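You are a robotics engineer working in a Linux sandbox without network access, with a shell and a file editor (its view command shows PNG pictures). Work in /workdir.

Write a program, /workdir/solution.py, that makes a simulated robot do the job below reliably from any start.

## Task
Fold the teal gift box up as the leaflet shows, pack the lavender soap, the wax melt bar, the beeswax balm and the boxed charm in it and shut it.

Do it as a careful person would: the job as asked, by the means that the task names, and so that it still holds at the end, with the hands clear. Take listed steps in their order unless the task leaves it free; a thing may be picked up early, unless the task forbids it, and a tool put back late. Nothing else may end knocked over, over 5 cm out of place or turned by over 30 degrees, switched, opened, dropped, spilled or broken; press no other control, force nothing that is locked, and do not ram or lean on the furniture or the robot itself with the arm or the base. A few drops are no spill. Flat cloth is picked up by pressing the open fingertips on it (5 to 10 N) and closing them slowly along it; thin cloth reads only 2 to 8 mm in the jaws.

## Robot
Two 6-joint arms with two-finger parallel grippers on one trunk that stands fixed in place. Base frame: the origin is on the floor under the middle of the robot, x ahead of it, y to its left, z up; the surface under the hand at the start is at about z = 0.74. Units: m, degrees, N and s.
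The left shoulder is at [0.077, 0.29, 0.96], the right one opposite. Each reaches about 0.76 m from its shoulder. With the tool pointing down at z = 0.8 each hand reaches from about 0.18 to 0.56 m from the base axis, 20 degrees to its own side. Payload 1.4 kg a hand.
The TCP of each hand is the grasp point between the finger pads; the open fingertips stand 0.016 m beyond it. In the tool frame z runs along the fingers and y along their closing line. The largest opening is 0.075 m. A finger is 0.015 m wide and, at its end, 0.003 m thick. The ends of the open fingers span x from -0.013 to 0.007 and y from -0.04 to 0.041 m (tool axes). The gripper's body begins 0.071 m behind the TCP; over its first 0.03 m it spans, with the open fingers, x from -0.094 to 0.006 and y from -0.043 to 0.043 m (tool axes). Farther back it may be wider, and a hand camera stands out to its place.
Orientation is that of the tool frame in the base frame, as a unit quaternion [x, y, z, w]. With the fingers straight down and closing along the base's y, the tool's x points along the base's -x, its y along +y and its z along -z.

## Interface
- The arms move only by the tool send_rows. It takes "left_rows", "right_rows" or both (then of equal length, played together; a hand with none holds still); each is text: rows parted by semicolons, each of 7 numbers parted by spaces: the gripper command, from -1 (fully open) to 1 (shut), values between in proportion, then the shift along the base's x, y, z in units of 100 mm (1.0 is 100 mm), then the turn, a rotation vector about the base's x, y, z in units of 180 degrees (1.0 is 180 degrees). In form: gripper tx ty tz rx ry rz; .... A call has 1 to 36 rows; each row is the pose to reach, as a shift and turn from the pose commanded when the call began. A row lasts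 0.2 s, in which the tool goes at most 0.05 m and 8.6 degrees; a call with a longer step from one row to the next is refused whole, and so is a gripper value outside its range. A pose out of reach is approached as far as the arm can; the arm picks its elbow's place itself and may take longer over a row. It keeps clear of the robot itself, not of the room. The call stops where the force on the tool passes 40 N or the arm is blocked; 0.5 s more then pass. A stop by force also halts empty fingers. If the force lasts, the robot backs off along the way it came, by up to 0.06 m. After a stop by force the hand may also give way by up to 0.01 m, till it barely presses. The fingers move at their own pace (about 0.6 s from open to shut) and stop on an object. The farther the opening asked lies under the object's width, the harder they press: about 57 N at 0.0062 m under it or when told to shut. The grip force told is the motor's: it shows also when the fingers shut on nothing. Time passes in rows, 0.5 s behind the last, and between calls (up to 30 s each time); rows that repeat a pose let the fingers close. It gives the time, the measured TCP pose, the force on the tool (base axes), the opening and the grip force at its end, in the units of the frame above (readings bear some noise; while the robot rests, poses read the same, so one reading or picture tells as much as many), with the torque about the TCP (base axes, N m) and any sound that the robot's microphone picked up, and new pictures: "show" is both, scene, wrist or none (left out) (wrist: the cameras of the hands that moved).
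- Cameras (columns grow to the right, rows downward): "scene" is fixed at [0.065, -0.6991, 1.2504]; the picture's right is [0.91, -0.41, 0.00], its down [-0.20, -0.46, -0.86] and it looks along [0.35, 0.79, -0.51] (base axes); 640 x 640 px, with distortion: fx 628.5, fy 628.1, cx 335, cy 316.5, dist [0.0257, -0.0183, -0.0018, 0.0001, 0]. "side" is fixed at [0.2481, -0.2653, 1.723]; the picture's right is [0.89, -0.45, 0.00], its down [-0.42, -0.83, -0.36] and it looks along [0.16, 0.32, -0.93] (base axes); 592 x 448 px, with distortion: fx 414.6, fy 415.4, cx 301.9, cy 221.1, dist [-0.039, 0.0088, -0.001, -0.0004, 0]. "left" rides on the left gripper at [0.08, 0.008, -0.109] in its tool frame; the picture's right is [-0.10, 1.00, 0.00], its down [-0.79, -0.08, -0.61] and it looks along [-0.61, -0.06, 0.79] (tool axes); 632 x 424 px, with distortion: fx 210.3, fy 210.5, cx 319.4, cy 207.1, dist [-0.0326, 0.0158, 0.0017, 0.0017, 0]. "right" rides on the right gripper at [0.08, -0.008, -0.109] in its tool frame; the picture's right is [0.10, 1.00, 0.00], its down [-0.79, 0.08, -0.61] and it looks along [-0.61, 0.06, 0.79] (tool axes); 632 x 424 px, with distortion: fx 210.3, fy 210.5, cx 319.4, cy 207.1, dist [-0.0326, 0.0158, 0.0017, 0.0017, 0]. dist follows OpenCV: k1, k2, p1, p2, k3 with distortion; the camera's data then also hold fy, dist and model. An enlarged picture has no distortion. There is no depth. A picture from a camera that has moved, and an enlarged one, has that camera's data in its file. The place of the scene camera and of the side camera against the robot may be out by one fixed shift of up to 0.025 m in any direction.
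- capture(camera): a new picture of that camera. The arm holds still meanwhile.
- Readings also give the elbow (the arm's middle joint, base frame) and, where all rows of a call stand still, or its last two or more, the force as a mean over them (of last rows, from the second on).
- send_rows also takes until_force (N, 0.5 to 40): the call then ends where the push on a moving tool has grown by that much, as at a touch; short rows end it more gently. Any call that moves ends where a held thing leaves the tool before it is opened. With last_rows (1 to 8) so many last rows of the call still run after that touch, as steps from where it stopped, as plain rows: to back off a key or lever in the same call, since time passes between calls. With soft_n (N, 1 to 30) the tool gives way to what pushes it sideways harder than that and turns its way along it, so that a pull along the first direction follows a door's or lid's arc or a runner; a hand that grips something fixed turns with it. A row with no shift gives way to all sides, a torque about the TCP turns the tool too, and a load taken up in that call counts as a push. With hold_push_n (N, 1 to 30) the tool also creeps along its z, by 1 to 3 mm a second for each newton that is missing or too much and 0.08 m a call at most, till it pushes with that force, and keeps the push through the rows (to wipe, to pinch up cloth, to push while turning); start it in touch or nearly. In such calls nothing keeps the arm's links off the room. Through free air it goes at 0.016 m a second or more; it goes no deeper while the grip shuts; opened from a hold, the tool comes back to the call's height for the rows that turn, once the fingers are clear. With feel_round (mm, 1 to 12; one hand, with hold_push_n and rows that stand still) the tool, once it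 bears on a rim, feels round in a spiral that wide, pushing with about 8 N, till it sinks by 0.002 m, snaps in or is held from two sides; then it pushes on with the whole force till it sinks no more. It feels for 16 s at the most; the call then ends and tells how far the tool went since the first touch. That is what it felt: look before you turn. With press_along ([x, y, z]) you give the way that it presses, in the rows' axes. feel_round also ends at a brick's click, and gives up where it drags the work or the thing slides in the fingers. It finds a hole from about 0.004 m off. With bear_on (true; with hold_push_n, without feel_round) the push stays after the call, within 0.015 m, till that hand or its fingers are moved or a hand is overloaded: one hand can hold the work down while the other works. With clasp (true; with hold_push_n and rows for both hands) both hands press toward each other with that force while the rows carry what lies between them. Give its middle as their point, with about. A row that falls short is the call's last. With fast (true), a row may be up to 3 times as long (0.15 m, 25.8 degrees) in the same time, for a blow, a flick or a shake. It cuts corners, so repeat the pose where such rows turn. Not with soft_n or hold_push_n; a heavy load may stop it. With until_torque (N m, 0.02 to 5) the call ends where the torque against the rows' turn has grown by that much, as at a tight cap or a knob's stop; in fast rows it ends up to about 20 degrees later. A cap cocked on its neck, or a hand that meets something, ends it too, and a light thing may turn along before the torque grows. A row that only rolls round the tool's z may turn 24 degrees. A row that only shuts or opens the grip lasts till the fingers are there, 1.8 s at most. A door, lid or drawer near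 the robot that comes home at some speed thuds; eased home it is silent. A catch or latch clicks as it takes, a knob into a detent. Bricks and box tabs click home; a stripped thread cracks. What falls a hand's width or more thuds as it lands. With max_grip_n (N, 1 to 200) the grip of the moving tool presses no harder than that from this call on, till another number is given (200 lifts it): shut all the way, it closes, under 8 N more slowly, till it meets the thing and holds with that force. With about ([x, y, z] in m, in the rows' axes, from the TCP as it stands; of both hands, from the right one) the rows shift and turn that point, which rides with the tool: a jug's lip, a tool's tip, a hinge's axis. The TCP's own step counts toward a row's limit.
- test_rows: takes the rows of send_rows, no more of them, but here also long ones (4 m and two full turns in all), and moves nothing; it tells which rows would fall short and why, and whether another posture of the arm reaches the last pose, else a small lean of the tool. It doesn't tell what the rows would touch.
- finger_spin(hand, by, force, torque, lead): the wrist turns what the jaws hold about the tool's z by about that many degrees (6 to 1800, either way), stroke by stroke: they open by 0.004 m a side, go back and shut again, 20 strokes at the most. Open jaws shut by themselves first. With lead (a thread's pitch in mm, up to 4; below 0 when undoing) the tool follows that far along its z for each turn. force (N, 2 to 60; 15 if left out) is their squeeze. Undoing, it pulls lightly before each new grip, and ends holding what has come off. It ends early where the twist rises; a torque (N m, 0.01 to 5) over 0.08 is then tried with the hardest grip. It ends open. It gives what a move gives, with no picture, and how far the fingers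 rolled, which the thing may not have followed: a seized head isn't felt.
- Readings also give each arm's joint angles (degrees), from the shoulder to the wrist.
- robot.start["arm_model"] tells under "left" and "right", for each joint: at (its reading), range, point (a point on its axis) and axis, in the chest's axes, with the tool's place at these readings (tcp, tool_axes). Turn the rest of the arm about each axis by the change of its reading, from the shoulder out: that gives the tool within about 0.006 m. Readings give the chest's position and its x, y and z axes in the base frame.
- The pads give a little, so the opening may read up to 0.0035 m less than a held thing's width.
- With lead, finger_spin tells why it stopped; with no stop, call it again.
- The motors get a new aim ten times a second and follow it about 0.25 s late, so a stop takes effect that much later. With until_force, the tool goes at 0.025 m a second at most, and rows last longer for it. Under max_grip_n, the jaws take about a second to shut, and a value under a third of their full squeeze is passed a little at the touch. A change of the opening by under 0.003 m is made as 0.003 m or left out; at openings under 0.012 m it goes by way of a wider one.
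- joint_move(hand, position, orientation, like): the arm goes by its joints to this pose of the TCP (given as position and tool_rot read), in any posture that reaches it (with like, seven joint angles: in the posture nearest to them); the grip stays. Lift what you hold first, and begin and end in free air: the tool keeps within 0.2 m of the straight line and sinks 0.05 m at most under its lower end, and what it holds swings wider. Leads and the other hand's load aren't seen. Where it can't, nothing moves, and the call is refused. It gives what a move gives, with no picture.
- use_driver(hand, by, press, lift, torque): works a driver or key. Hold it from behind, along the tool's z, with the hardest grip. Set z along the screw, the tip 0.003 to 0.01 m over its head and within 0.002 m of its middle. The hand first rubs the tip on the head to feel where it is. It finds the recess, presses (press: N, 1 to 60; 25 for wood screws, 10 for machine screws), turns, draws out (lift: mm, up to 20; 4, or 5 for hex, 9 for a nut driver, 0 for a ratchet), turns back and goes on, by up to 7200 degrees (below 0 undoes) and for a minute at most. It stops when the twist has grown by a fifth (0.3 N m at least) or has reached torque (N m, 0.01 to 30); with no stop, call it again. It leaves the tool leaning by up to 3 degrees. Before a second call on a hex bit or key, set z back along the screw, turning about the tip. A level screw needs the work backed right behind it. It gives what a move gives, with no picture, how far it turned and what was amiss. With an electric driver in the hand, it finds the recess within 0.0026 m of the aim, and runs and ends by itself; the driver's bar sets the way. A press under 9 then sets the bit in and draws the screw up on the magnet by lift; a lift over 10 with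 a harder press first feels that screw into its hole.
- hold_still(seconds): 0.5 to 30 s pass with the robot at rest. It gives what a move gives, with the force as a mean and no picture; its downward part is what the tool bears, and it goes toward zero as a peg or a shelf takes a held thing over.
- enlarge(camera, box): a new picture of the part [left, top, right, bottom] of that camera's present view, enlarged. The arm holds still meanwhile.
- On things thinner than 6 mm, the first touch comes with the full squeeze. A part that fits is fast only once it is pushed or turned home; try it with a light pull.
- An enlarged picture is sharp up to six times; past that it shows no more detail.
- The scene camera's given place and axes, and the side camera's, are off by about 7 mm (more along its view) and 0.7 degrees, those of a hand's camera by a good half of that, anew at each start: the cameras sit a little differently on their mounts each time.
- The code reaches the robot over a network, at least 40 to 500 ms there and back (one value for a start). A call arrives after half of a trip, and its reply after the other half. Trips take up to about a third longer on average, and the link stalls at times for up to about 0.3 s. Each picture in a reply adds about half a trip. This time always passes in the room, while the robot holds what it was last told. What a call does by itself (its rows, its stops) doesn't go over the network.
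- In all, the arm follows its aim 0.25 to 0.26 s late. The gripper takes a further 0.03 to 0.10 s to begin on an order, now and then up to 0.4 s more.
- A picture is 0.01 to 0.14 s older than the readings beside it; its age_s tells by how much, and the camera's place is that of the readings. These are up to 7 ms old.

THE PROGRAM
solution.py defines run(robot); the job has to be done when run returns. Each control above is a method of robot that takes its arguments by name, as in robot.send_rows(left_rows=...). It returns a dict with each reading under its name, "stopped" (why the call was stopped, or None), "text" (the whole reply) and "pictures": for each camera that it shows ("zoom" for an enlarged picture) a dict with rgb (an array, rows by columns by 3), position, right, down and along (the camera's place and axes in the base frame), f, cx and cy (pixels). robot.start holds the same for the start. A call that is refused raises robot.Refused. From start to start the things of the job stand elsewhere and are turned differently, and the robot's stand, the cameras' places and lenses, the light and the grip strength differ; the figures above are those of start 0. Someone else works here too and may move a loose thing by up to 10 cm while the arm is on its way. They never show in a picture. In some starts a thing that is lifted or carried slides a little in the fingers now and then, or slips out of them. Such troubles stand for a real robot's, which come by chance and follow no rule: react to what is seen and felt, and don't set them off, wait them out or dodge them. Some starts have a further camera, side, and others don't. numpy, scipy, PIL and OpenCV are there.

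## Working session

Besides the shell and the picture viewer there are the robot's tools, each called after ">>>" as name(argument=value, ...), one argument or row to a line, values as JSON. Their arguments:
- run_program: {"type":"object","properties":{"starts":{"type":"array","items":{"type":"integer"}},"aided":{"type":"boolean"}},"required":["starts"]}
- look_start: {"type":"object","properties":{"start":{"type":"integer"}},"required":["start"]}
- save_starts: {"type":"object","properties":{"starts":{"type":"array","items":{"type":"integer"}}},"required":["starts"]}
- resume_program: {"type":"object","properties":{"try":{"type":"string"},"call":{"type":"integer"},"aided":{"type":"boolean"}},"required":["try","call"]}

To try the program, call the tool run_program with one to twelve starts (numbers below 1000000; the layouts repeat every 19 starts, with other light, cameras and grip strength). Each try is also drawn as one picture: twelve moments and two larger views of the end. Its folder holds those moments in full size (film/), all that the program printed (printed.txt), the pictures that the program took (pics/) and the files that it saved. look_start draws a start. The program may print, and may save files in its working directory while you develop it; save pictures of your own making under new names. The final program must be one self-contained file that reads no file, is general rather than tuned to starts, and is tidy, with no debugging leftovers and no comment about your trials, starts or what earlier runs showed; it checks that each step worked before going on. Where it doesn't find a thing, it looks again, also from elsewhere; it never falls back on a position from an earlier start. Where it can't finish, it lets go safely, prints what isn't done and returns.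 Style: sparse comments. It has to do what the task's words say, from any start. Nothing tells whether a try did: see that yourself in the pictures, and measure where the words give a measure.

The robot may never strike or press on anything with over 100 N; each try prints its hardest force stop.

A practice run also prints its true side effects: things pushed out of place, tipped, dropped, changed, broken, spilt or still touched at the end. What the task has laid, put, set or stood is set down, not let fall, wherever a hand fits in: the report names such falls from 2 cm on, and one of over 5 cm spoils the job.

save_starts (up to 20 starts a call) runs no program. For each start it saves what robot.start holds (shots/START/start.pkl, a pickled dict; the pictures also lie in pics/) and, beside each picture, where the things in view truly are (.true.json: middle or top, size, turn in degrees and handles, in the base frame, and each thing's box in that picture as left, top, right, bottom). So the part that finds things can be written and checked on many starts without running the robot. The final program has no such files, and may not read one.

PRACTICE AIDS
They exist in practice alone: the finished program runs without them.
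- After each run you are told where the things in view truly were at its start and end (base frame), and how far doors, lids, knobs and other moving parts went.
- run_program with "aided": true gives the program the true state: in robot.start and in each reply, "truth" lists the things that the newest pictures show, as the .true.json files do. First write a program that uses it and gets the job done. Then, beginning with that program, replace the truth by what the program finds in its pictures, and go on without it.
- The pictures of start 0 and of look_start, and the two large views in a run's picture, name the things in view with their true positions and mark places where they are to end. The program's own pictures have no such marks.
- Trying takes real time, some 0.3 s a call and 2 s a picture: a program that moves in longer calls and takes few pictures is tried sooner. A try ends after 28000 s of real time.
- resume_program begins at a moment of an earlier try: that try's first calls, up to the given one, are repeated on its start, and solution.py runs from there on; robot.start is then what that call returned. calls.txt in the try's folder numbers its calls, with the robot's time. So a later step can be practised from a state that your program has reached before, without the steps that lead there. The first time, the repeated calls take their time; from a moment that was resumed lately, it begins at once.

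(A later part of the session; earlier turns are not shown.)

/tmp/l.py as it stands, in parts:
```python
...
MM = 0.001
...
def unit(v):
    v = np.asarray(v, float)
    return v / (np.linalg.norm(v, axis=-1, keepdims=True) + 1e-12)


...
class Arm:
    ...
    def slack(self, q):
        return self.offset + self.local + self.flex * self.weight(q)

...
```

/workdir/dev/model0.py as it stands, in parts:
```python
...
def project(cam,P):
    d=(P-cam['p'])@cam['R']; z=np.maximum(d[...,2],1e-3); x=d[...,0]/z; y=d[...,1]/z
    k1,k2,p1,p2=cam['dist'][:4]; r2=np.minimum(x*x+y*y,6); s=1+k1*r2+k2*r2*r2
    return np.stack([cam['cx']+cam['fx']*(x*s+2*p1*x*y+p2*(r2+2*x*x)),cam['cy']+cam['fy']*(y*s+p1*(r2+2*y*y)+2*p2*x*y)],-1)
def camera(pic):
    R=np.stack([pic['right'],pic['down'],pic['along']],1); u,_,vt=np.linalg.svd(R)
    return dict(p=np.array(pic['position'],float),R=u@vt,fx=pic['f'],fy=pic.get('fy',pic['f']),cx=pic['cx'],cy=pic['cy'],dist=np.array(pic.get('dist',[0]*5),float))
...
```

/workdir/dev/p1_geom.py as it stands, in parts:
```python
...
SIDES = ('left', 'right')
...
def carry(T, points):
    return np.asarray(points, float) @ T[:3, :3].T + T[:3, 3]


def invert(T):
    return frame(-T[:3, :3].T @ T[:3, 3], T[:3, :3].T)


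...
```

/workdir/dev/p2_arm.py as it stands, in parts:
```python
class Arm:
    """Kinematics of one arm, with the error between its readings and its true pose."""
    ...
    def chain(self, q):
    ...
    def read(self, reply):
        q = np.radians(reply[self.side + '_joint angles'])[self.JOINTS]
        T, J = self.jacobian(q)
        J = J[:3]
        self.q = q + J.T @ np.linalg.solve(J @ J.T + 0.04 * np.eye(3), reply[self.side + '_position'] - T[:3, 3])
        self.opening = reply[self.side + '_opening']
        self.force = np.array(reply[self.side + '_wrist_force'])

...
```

View /workdir/start0/pics/000_scene.png

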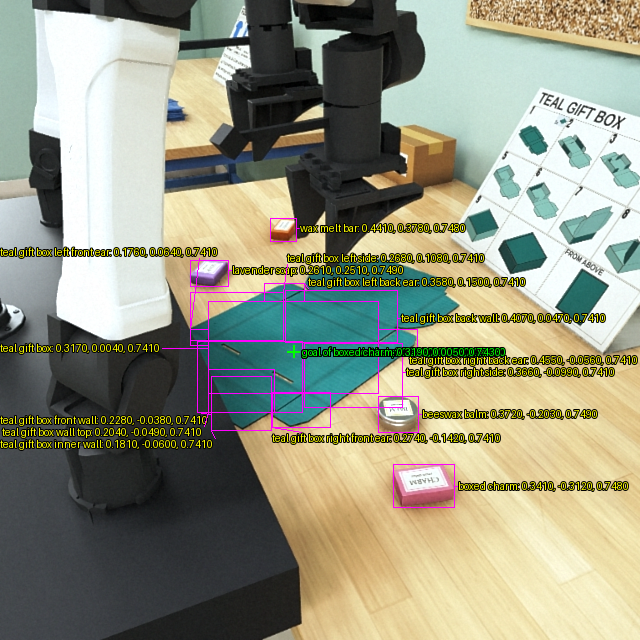

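View /workdir/runs/025_start6/film.png

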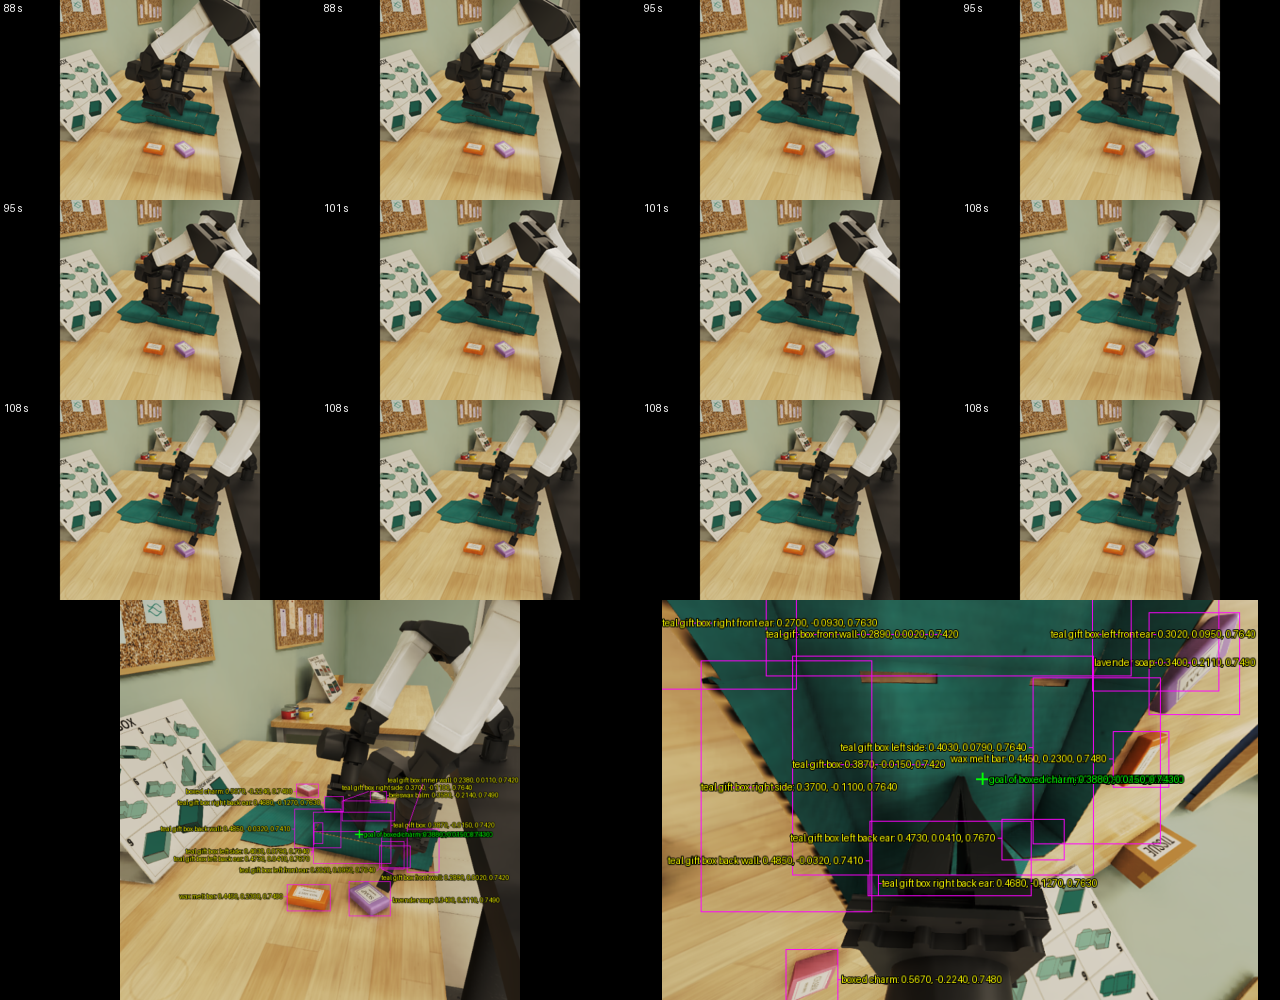

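```bash
cd /workdir; cat > dev/h1.py <<'E'
import pickle,sys
exec(open('dev/p1_geom.py').read()); exec(open('dev/p2_arm.py').read()); exec(open('dev/model0.py').read())
np.set_printoptions(suppress=True,precision=4,linewidth=200)
s=pickle.load(open('shots/%s/start.pkl'%sys.argv[1],'rb'))
pic=s['pictures']['scene']; cam=camera(pic); K=3
im=cv2.resize(pic['rgb'],None,fx=K,fy=K,interpolation=cv2.INTER_CUBIC); im=(255*(im/255)**0.5).astype('u1')
for h in SIDES:
    a=Arm(h,s); T,p,ax=a.chain(a.q)
    print(h,carry(invert(T),p), ax@T[:3,:3])
    for x in np.arange(-0.12,0.121,0.02):
        for z in np.arange(-0.26,0.021,0.02):
            q=project(cam,carry(T,[x,0,z]))*K
            cv2.circle(im,tuple(int(v) for v in q),3 if abs(x)<1e-6 or abs(z)<1e-6 else 2,(255,0,0) if h=='right' else (0,255,0),-1)
cv2.imwrite('/tmp/m.png',im[:1000,400:1500,::-1])
E
python3 dev/h1.py 0
```

```text
left [[ 0.249   0.1741  0.0761]
 [ 0.2318  0.1636  0.0353]
 [ 0.1733  0.1263 -0.2194]
 [-0.0436 -0.0006 -0.2403]
 [-0.0782 -0.0199 -0.1663]
 [-0.044  -0.     -0.131 ]] [[-0.0034  0.0099  0.9999]
 [-0.5045  0.8633 -0.0103]
 [-0.5045  0.8633 -0.0103]
 [-0.5045  0.8633 -0.0103]
 [-0.8634 -0.5045 -0.    ]
 [-0.      0.     -1.    ]]
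right [[ 0.2481 -0.1703  0.0313]
 [ 0.2308 -0.1598 -0.0095]
 [ 0.1741 -0.1242 -0.2648]
 [-0.0435  0.0007 -0.2403]
 [-0.0782  0.0197 -0.1663]
 [-0.044   0.     -0.131 ]] [[ 0.0014  0.0111 -0.9999]
 [ 0.4986  0.8668  0.0103]
 [ 0.4986  0.8668  0.0103]
 [ 0.4986  0.8668  0.0103]
 [ 0.8668 -0.4986 -0.    ]
 [ 0.      0.      1.    ]]
```

View /tmp/m.png

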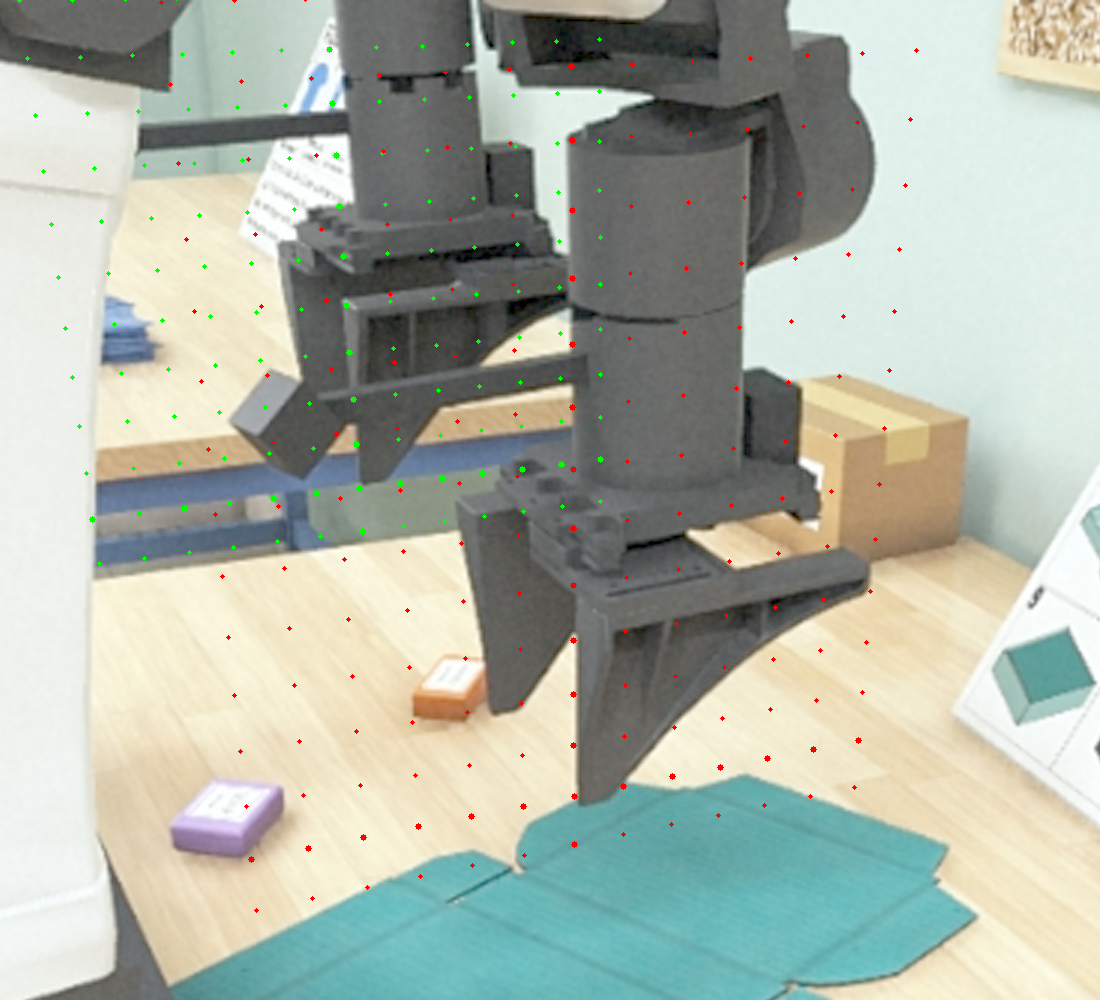

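```bash
cd /workdir; cat dev/r2.py; python3 - <<'E'
import json
for k in (0,6):
    for c in ('side','scene'):
        t=json.load(open(f'/workdir/shots/{k}/pics/000_{c}.true.json'))
        t=t if isinstance(t,list) else t['things']
        print(k,c,[x['name'] for x in t if not x['name'].startswith('teal gift box ')])
E
python3 dev/r2.py
```

```text
import pickle,json,glob
exec(open('dev/p1_geom.py').read()); exec(open('dev/model0.py').read())
ims=[]
X,Y=np.meshgrid(np.arange(1.0,0.0,-0.0035),np.arange(0.7,-0.7,-0.0035),indexing='ij')
P=np.stack([X,Y,X*0+TABLE],-1)
px=lambda p:(int((0.7-p[1])/0.0035),int((1.0-p[0])/0.0035))
for s in range(19):
    st=pickle.load(open(f'shots/{s}/start.pkl','rb')); pic=st['pictures']['side']
    q=project(camera(pic),P).astype('f4'); im=cv2.remap(pic['rgb'],q[...,0],q[...,1],cv2.INTER_LINEAR)
    T={}
    for f in glob.glob(f'shots/{s}/pics/*.true.json'):
        d=json.load(open(f)); d=d if isinstance(d,list) else d.get('things',d)
        for t in d: T[t['name']]=t
    b=T['teal gift box']; B=frame([*b['centre'][:2],0],rz(b['yaw']))
    for p in PANELS.values(): cv2.polylines(im,[np.array([px(carry(B,[u/1000,v/1000,0])) for u,v in p[3]])],True,(0,255,255),1)
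    for k,t in T.items():
        if 'teal' not in k and 'centre' in t: cv2.circle(im,px(t['centre']),10,(255,0,0),1)
    for x in (0.2,0.4,0.6,0.8):
        for y in np.arange(-0.6,0.61,0.2): cv2.drawMarker(im,px((x,y)),(0,0,255),cv2.MARKER_CROSS,5)
    cv2.putText(im,str(s),(3,20),0,0.7,(255,255,0),2); ims.append(im)
ims.append(ims[0]*0)
cv2.imwrite('/tmp/m.png',np.vstack([np.hstack(ims[i:i+4]) for i in range(0,20,4)])[...,::-1])
0 side ['teal gift box', 'lavender soap', 'wax melt bar', 'beeswax balm', 'boxed charm']
0 scene ['teal gift box', 'lavender soap', 'wax melt bar', 'beeswax balm', 'boxed charm']
6 side ['teal gift box', 'lavender soap', 'wax melt bar', 'beeswax balm', 'boxed charm']
6 scene ['teal gift box', 'lavender soap', 'wax melt bar', 'beeswax balm', 'boxed charm']
```

View /tmp/m.png

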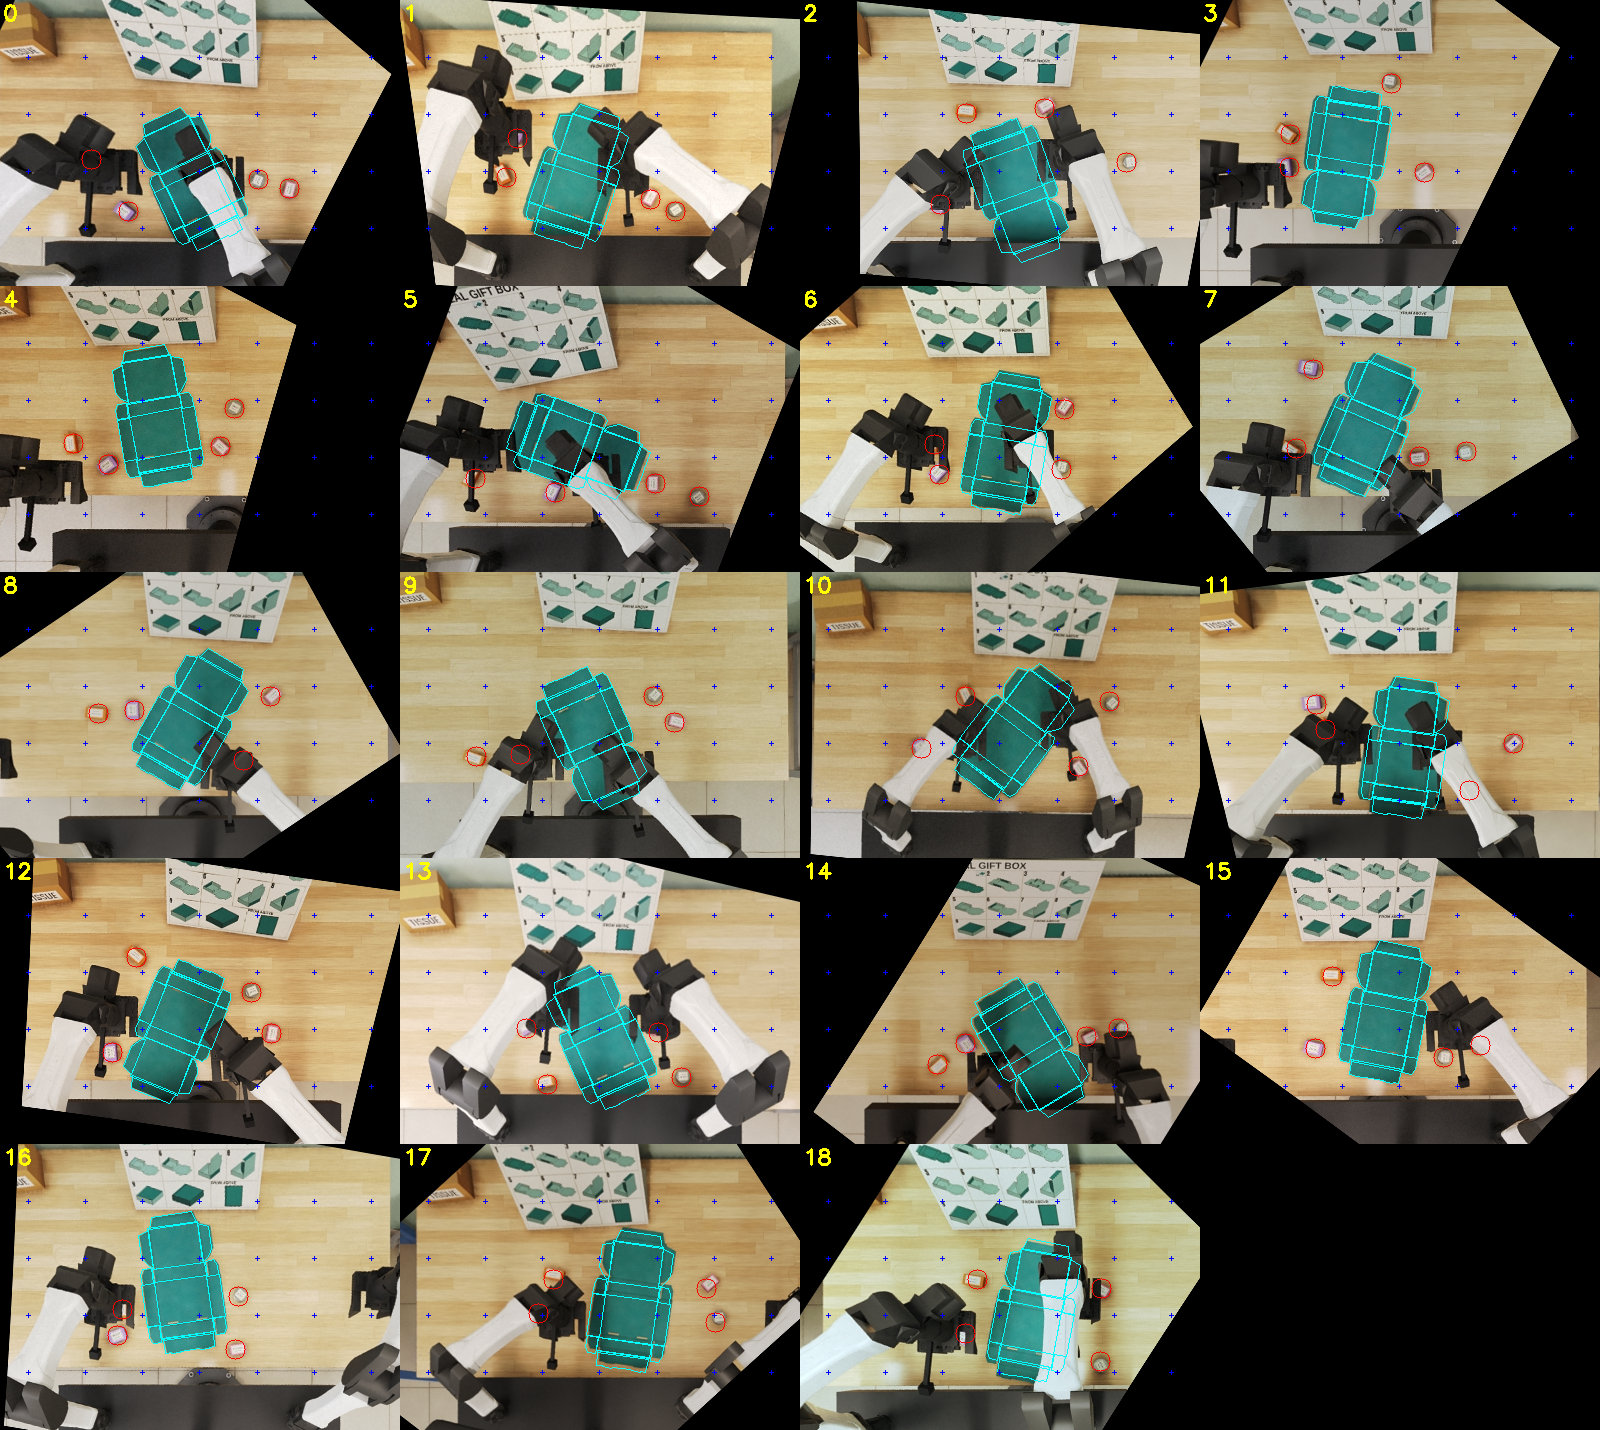

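```bash
cd /workdir; cat > dev/p3_body.py <<'E'

# Balls (x, y, z, radius) that cover a hand and one of its fingers, in tool axes.
SHELL = MM * np.array([
    [-20, 24, -88, 24], [-20, -24, -88, 24], [-66, 24, -88, 24], [-66, -24, -88, 24], [-85, 0, -110, 18],
    [-44, 0, -120, 33], [-44, 0, -155, 33], [-44, 0, -190, 33], [87, 0, -118, 25], [50, 0, -125, 14],
    [15, 0, -130, 14]])
FINGER = MM * np.array([
    [-2, 2, 9, 7], [-6, 4, -10, 12], [-12, 6, -34, 17], [-8, 9, -60, 16], [-40, 9, -56, 17], [-75, 9, -66, 16]])


def body(arm, q, opening):
    """Balls that cover the forearm and hand; the fingers' come last."""
    T, p, axes = arm.chain(q + arm.slack(q))
    finger = FINGER + [0, opening / 2, 0, 0]
    hand = np.vstack([SHELL, finger, finger * [1, -1, 1, 1]])
    hand[:, :3] = carry(T, hand[:, :3])
    out = unit((p[4] - p[5]) @ axes[4] * axes[4])
    forearm = [[*(p[2] + (p[3] - p[2]) * s), 0.045] for s in (0, 0.25, 0.5, 0.75, 1)]
    return np.vstack([forearm, [*(p[4] + 0.022 * out), 0.04], [*(p[3] + 0.04 * out), 0.035], hand])


def apart(a, b):
    return (np.linalg.norm(a[:, None, :3] - b[None, :, :3], axis=2) - a[:, 3:] - b[:, 3]).min()


def off_trunk(balls):
    return (np.hypot(np.maximum(balls[:, 0] - 0.14, 0), np.maximum(balls[:, 2] - 0.925, 0)) - balls[:, 3]).min()
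E
cat > dev/h2.py <<'E'
import pickle,sys
for f in ('p1_geom','p2_arm','p3_body','model0'): exec(open('dev/%s.py'%f).read())
np.set_printoptions(suppress=True,precision=4,linewidth=200)
s=pickle.load(open('shots/6/start.pkl','rb')); A={h:Arm(h,s) for h in SIDES}
for run in ('023','024','025'):
  L=pickle.load(open(f'runs/{run}_start6/log.pkl','rb'))
  for l in L:
    if 'left_opening' not in l['r']: continue
    b={h:body(A[h],l['q'][h],l['r'][h+'_opening']) for h in SIDES}
    print(run,round(apart(*b.values())*1000),[round(off_trunk(x)*1000) for x in b.values()],l['r']['stopped'] and l['r']['stopped'][:100])
pic=s['pictures']['scene']; cam=camera(pic); K=2
im=cv2.resize(pic['rgb'],None,fx=K,fy=K,interpolation=cv2.INTER_CUBIC); im=(255*(im/255)**0.5).astype('u1')
for h in SIDES:
    for b in body(A[h],A[h].q,0.075):
        q=project(cam,b[:3])*K; z=(b[:3]-cam['p'])@cam['R'][:,2]
        cv2.circle(im,tuple(int(v) for v in q),int(b[3]/z*cam['fx']*K),(255,0,0) if h=='right' else (0,255,0),1)
for x,z in ((0.14,0.925),(0.14,0.83),(0.12,0.9),(0.12,0.88)):
    q=project(cam,np.array([[x,y,z] for y in np.linspace(-.45,.45,30)]))*K
    cv2.polylines(im,[q.astype('i4')],False,(0,0,255) if x>0.13 else (255,255,0),1)
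cv2.imwrite('/tmp/m.png',im[...,::-1])
E
python3 dev/h2.py
```

```text
023 135 [26, 116] None
023 117 [31, 116] None
023 113 [22, 116] None
023 110 [16, 116] None
023 106 [11, 116] None
023 99 [11, 116] None
023 81 [11, 117] None
023 64 [12, 117] None
023 55 [17, 117] None
023 48 [23, 117] None
023 42 [29, 117] None
023 43 [30, 117] None
023 42 [30, 117] None
023 42 [30, 117] None
023 42 [30, 117] None
023 43 [31, 118] None
023 86 [18, 117] None
023 120 [188, 117] None
023 101 [186, 117] None
023 97 [182, 117] None
023 87 [176, 117] None
023 77 [169, 117] None
023 64 [163, 117] None
023 51 [158, 117] None
023 26 [154, 117] None
023 8 [154, 117] None
023 -3 [159, 117] None
023 -5 [158, 117] None
023 -5 [158, 117] None
023 47 [163, 117] None
024 163 [48, 116] None
024 111 [48, 116] None
024 45 [62, 116] None
024 42 [75, 117] None
024 41 [74, 117] None
024 40 [74, 117] None
024 40 [74, 117] None
024 40 [74, 117] None
024 41 [74, 117] None
024 103 [71, 117] None
024 158 [169, 117] None
024 89 [161, 117] None
024 36 [151, 117] None
024 37 [158, 117] None
024 38 [159, 117] None
024 71 [166, 117] None
024 80 [166, 119] None
024 172 [166, 90] None
024 144 [142, 91] None
024 146 [144, 91] None
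024 167 [144, 202] None
024 91 [144, 196] None
024 33 [144, 165] None
024 37 [144, 152] None
024 37 [144, 152] None
024 90 [144, 197] None
024 171 [144, -17] None
024 168 [144, -16] None
025 158 [169, 116] None
025 90 [160, 116] None
025 52 [155, 116] None
025 33 [153, 116] None
025 33 [154, 116] None
025 79 [167, 116] None
025 139 [90, 120] stopped in row 18 (right hand): the force on the tool passed its limit at 40 N (the readings are fro
```

View /tmp/m.png

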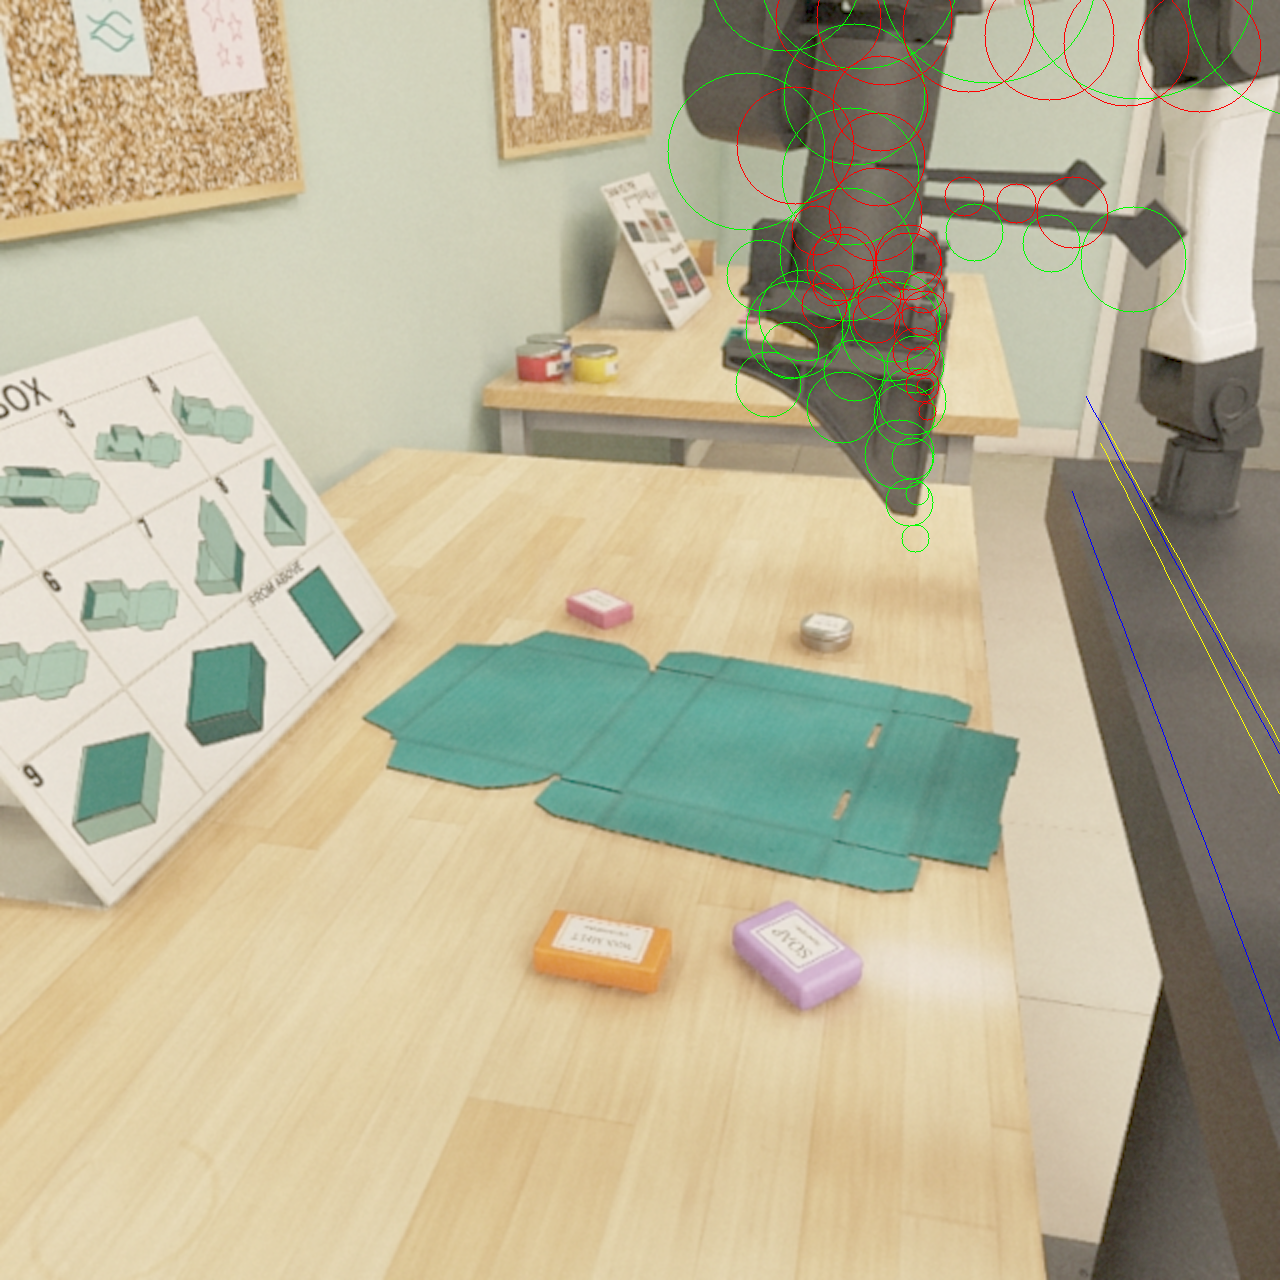

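```bash
cd /workdir; python3 - <<'E'
import pickle,numpy as np
for run in ('022','024','025'):
  L=pickle.load(open(f'runs/{run}_start6/log.pkl','rb'))
  for l in L[-12:]:
    r=l['r']
    if 'left_opening' in r: print(run,r['time'],r['right_wrist_force'],round(np.linalg.norm(r['right_wrist_force']),1),r['right_position'],r['left_wrist_force'],r['left_position'])
print(L[-1]['r']['text'][:1500])
E
tail -3 runs/025_start6/calls.txt | cut -c1-400
```

```text
022 80.7 [-1.4, -2.2, 30.4] 30.5 [0.3764, -0.0426, 0.7471] [-4.6, 8.9, 6.5] [0.397, 0.0441, 0.7896]
022 85.3 [-1.3, -2.0, 31.9] 32.0 [0.3764, -0.0426, 0.7471] [-4.1, 7.0, 5.5] [0.397, 0.0436, 0.7886]
022 87.8 [-1.4, -0.9, 29.9] 29.9 [0.3764, -0.0424, 0.7471] [0.1, -0.1, -1.3] [0.412, 0.0942, 0.8425]
022 89.9 [-2.0, -2.6, 31.3] 31.5 [0.3763, -0.0424, 0.7471] [0.0, 0.4, 0.6] [0.2996, 0.1234, 0.782]
022 92.5 [-1.2, -2.0, 32.0] 32.1 [0.3765, -0.0424, 0.747] [-11.1, 6.2, 4.0] [0.3034, 0.0957, 0.7919]
022 93.9 [-1.4, -2.6, 31.5] 31.6 [0.3765, -0.0424, 0.7471] [-4.6, 4.1, 1.2] [0.347, 0.0898, 0.7874]
022 98.5 [-1.3, -3.3, 30.7] 30.9 [0.3765, -0.0424, 0.7471] [-4.6, 3.1, 0.2] [0.3522, 0.0883, 0.7869]
022 100.6 [-1.7, -1.6, 31.5] 31.6 [0.3765, -0.0423, 0.7471] [-0.6, 0.2, -1.3] [0.3213, 0.0725, 0.8257]
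024 134.7 [-0.1, 1.6, 1.3] 2.1 [0.4766, -0.158, 0.7593] [0.0, 3.1, 25.3] [0.3964, 0.0182, 0.7536]
024 137.3 [0.1, -0.8, -1.4] 1.6 [0.4646, -0.0921, 0.7701] [-0.7, 3.5, 25.3] [0.3964, 0.0182, 0.7536]
024 139.8 [-3.3, -1.2, 1.5] 3.8 [0.4226, -0.0871, 0.7847] [0.2, 3.2, 24.7] [0.3964, 0.0182, 0.7536]
024 141.1 [3.0, 2.7, -0.4] 4.1 [0.4074, -0.0984, 0.781] [-0.1, 3.5, 25.7] [0.3964, 0.0181, 0.7536]
024 145.7 [4.1, 2.0, -0.4] 4.6 [0.4074, -0.0986, 0.7811] [0.1, 3.6, 25.7] [0.3965, 0.0181, 0.7536]
024 148.2 [-0.9, 0.4, -1.5] 1.8 [0.4673, -0.0971, 0.8241] [-0.3, 3.9, 24.9] [0.3965, 0.018, 0.7535]
024 150.8 [0.5, -0.4, 1.7] 1.8 [0.2531, -0.1185, 0.7803] [-1.0, 3.7, 25.9] [0.3965, 0.018, 0.7535]
024 151.7 [-0.8, -1.1, 2.1] 2.5 [0.2556, -0.1138, 0.7812] [0.4, 3.7, 26.1] [0.3965, 0.018, 0.7535]
025 89.9 [-2.3, -2.7, 33.0] 33.2 [0.3763, -0.0424, 0.7472] [0.4, -0.5, -1.1] [0.5086, 0.0946, 0.7623]
025 92.6 [-0.8, -1.8, 30.1] 30.2 [0.3763, -0.0423, 0.7472] [5.0, -0.8, -1.1] [0.4838, 0.0383, 0.7672]
025 94.6 [-1.5, -2.0, 30.2] 30.3 [0.3763, -0.0423, 0.7472] [3.6, -2.5, -0.8] [0.4477, 0.042, 0.7768]
025 95.9 [-1.6, -1.8, 31.0] 31.1 [0.3764, -0.0423, 0.7472] [5.7, -3.8, -0.5] [0.4384, 0.0501, 0.7781]
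025 100.5 [-1.7, -2.0, 30.7] 30.8 [0.3764, -0.0422, 0.7472] [5.4, -3.2, -0.4] [0.4386, 0.0502, 0.7787]
025 103.0 [-1.0, -1.2, 30.9] 30.9 [0.3764, -0.0422, 0.7472] [-0.7, 0.4, -0.5] [0.4904, 0.0443, 0.8147]
025 107.7 [-0.7, -0.2, 1.6] 1.8 [0.3828, -0.0363, 0.7548] [-0.1, 0.9, -1.8] [0.2848, 0.1253, 0.7779]
time: 107.7
left_position: [0.2848, 0.1253, 0.7779]
left_tool_rot: [0.718, 0.618, -0.236, 0.217]
left_wrist_force: [-0.1, 0.9, -1.8]
left_moment: [-0.08, -0.02, -0.04]
left_opening: 0.0
left_grasp_force: 34.2
left_joint angles: [25.2, 15.7, 0.0, 142.5, 8.2, 54.8, -69.0]
left_elbow: [0.143, 0.2611, 1.2141]
right_position: [0.3828, -0.0363, 0.7548]
right_tool_rot: [0.091, 0.974, 0.206, 0.006]
right_wrist_force: [-0.7, -0.2, 1.6]
right_moment: [0.06, -0.05, -0.01]
right_opening: 0.0
right_grasp_force: 0.1
right_joint angles: [27.9, 43.9, 0.0, 103.0, 19.0, 70.7, 40.9]
right_elbow: [0.2398, -0.205, 1.1501]
left joints allow a turn about the tool's z of: [40.0, -200.0]
chest position: [-0.0, -0.0001, 0.96]
chest axes: [[1.0, 0.0, 0.0], [0.0, 1.0, 0.0], [0.0, 0.0, 1.0]]
stops so far: 1, the hardest at 40 N
stopped in row 18 (right hand): the force on the tool passed its limit at 40 N (the readings are from after the stop); the commanded pose is now the measured one
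61 103.0 s send_rows
62 103.1 s capture
63 107.7 s send_rows
```

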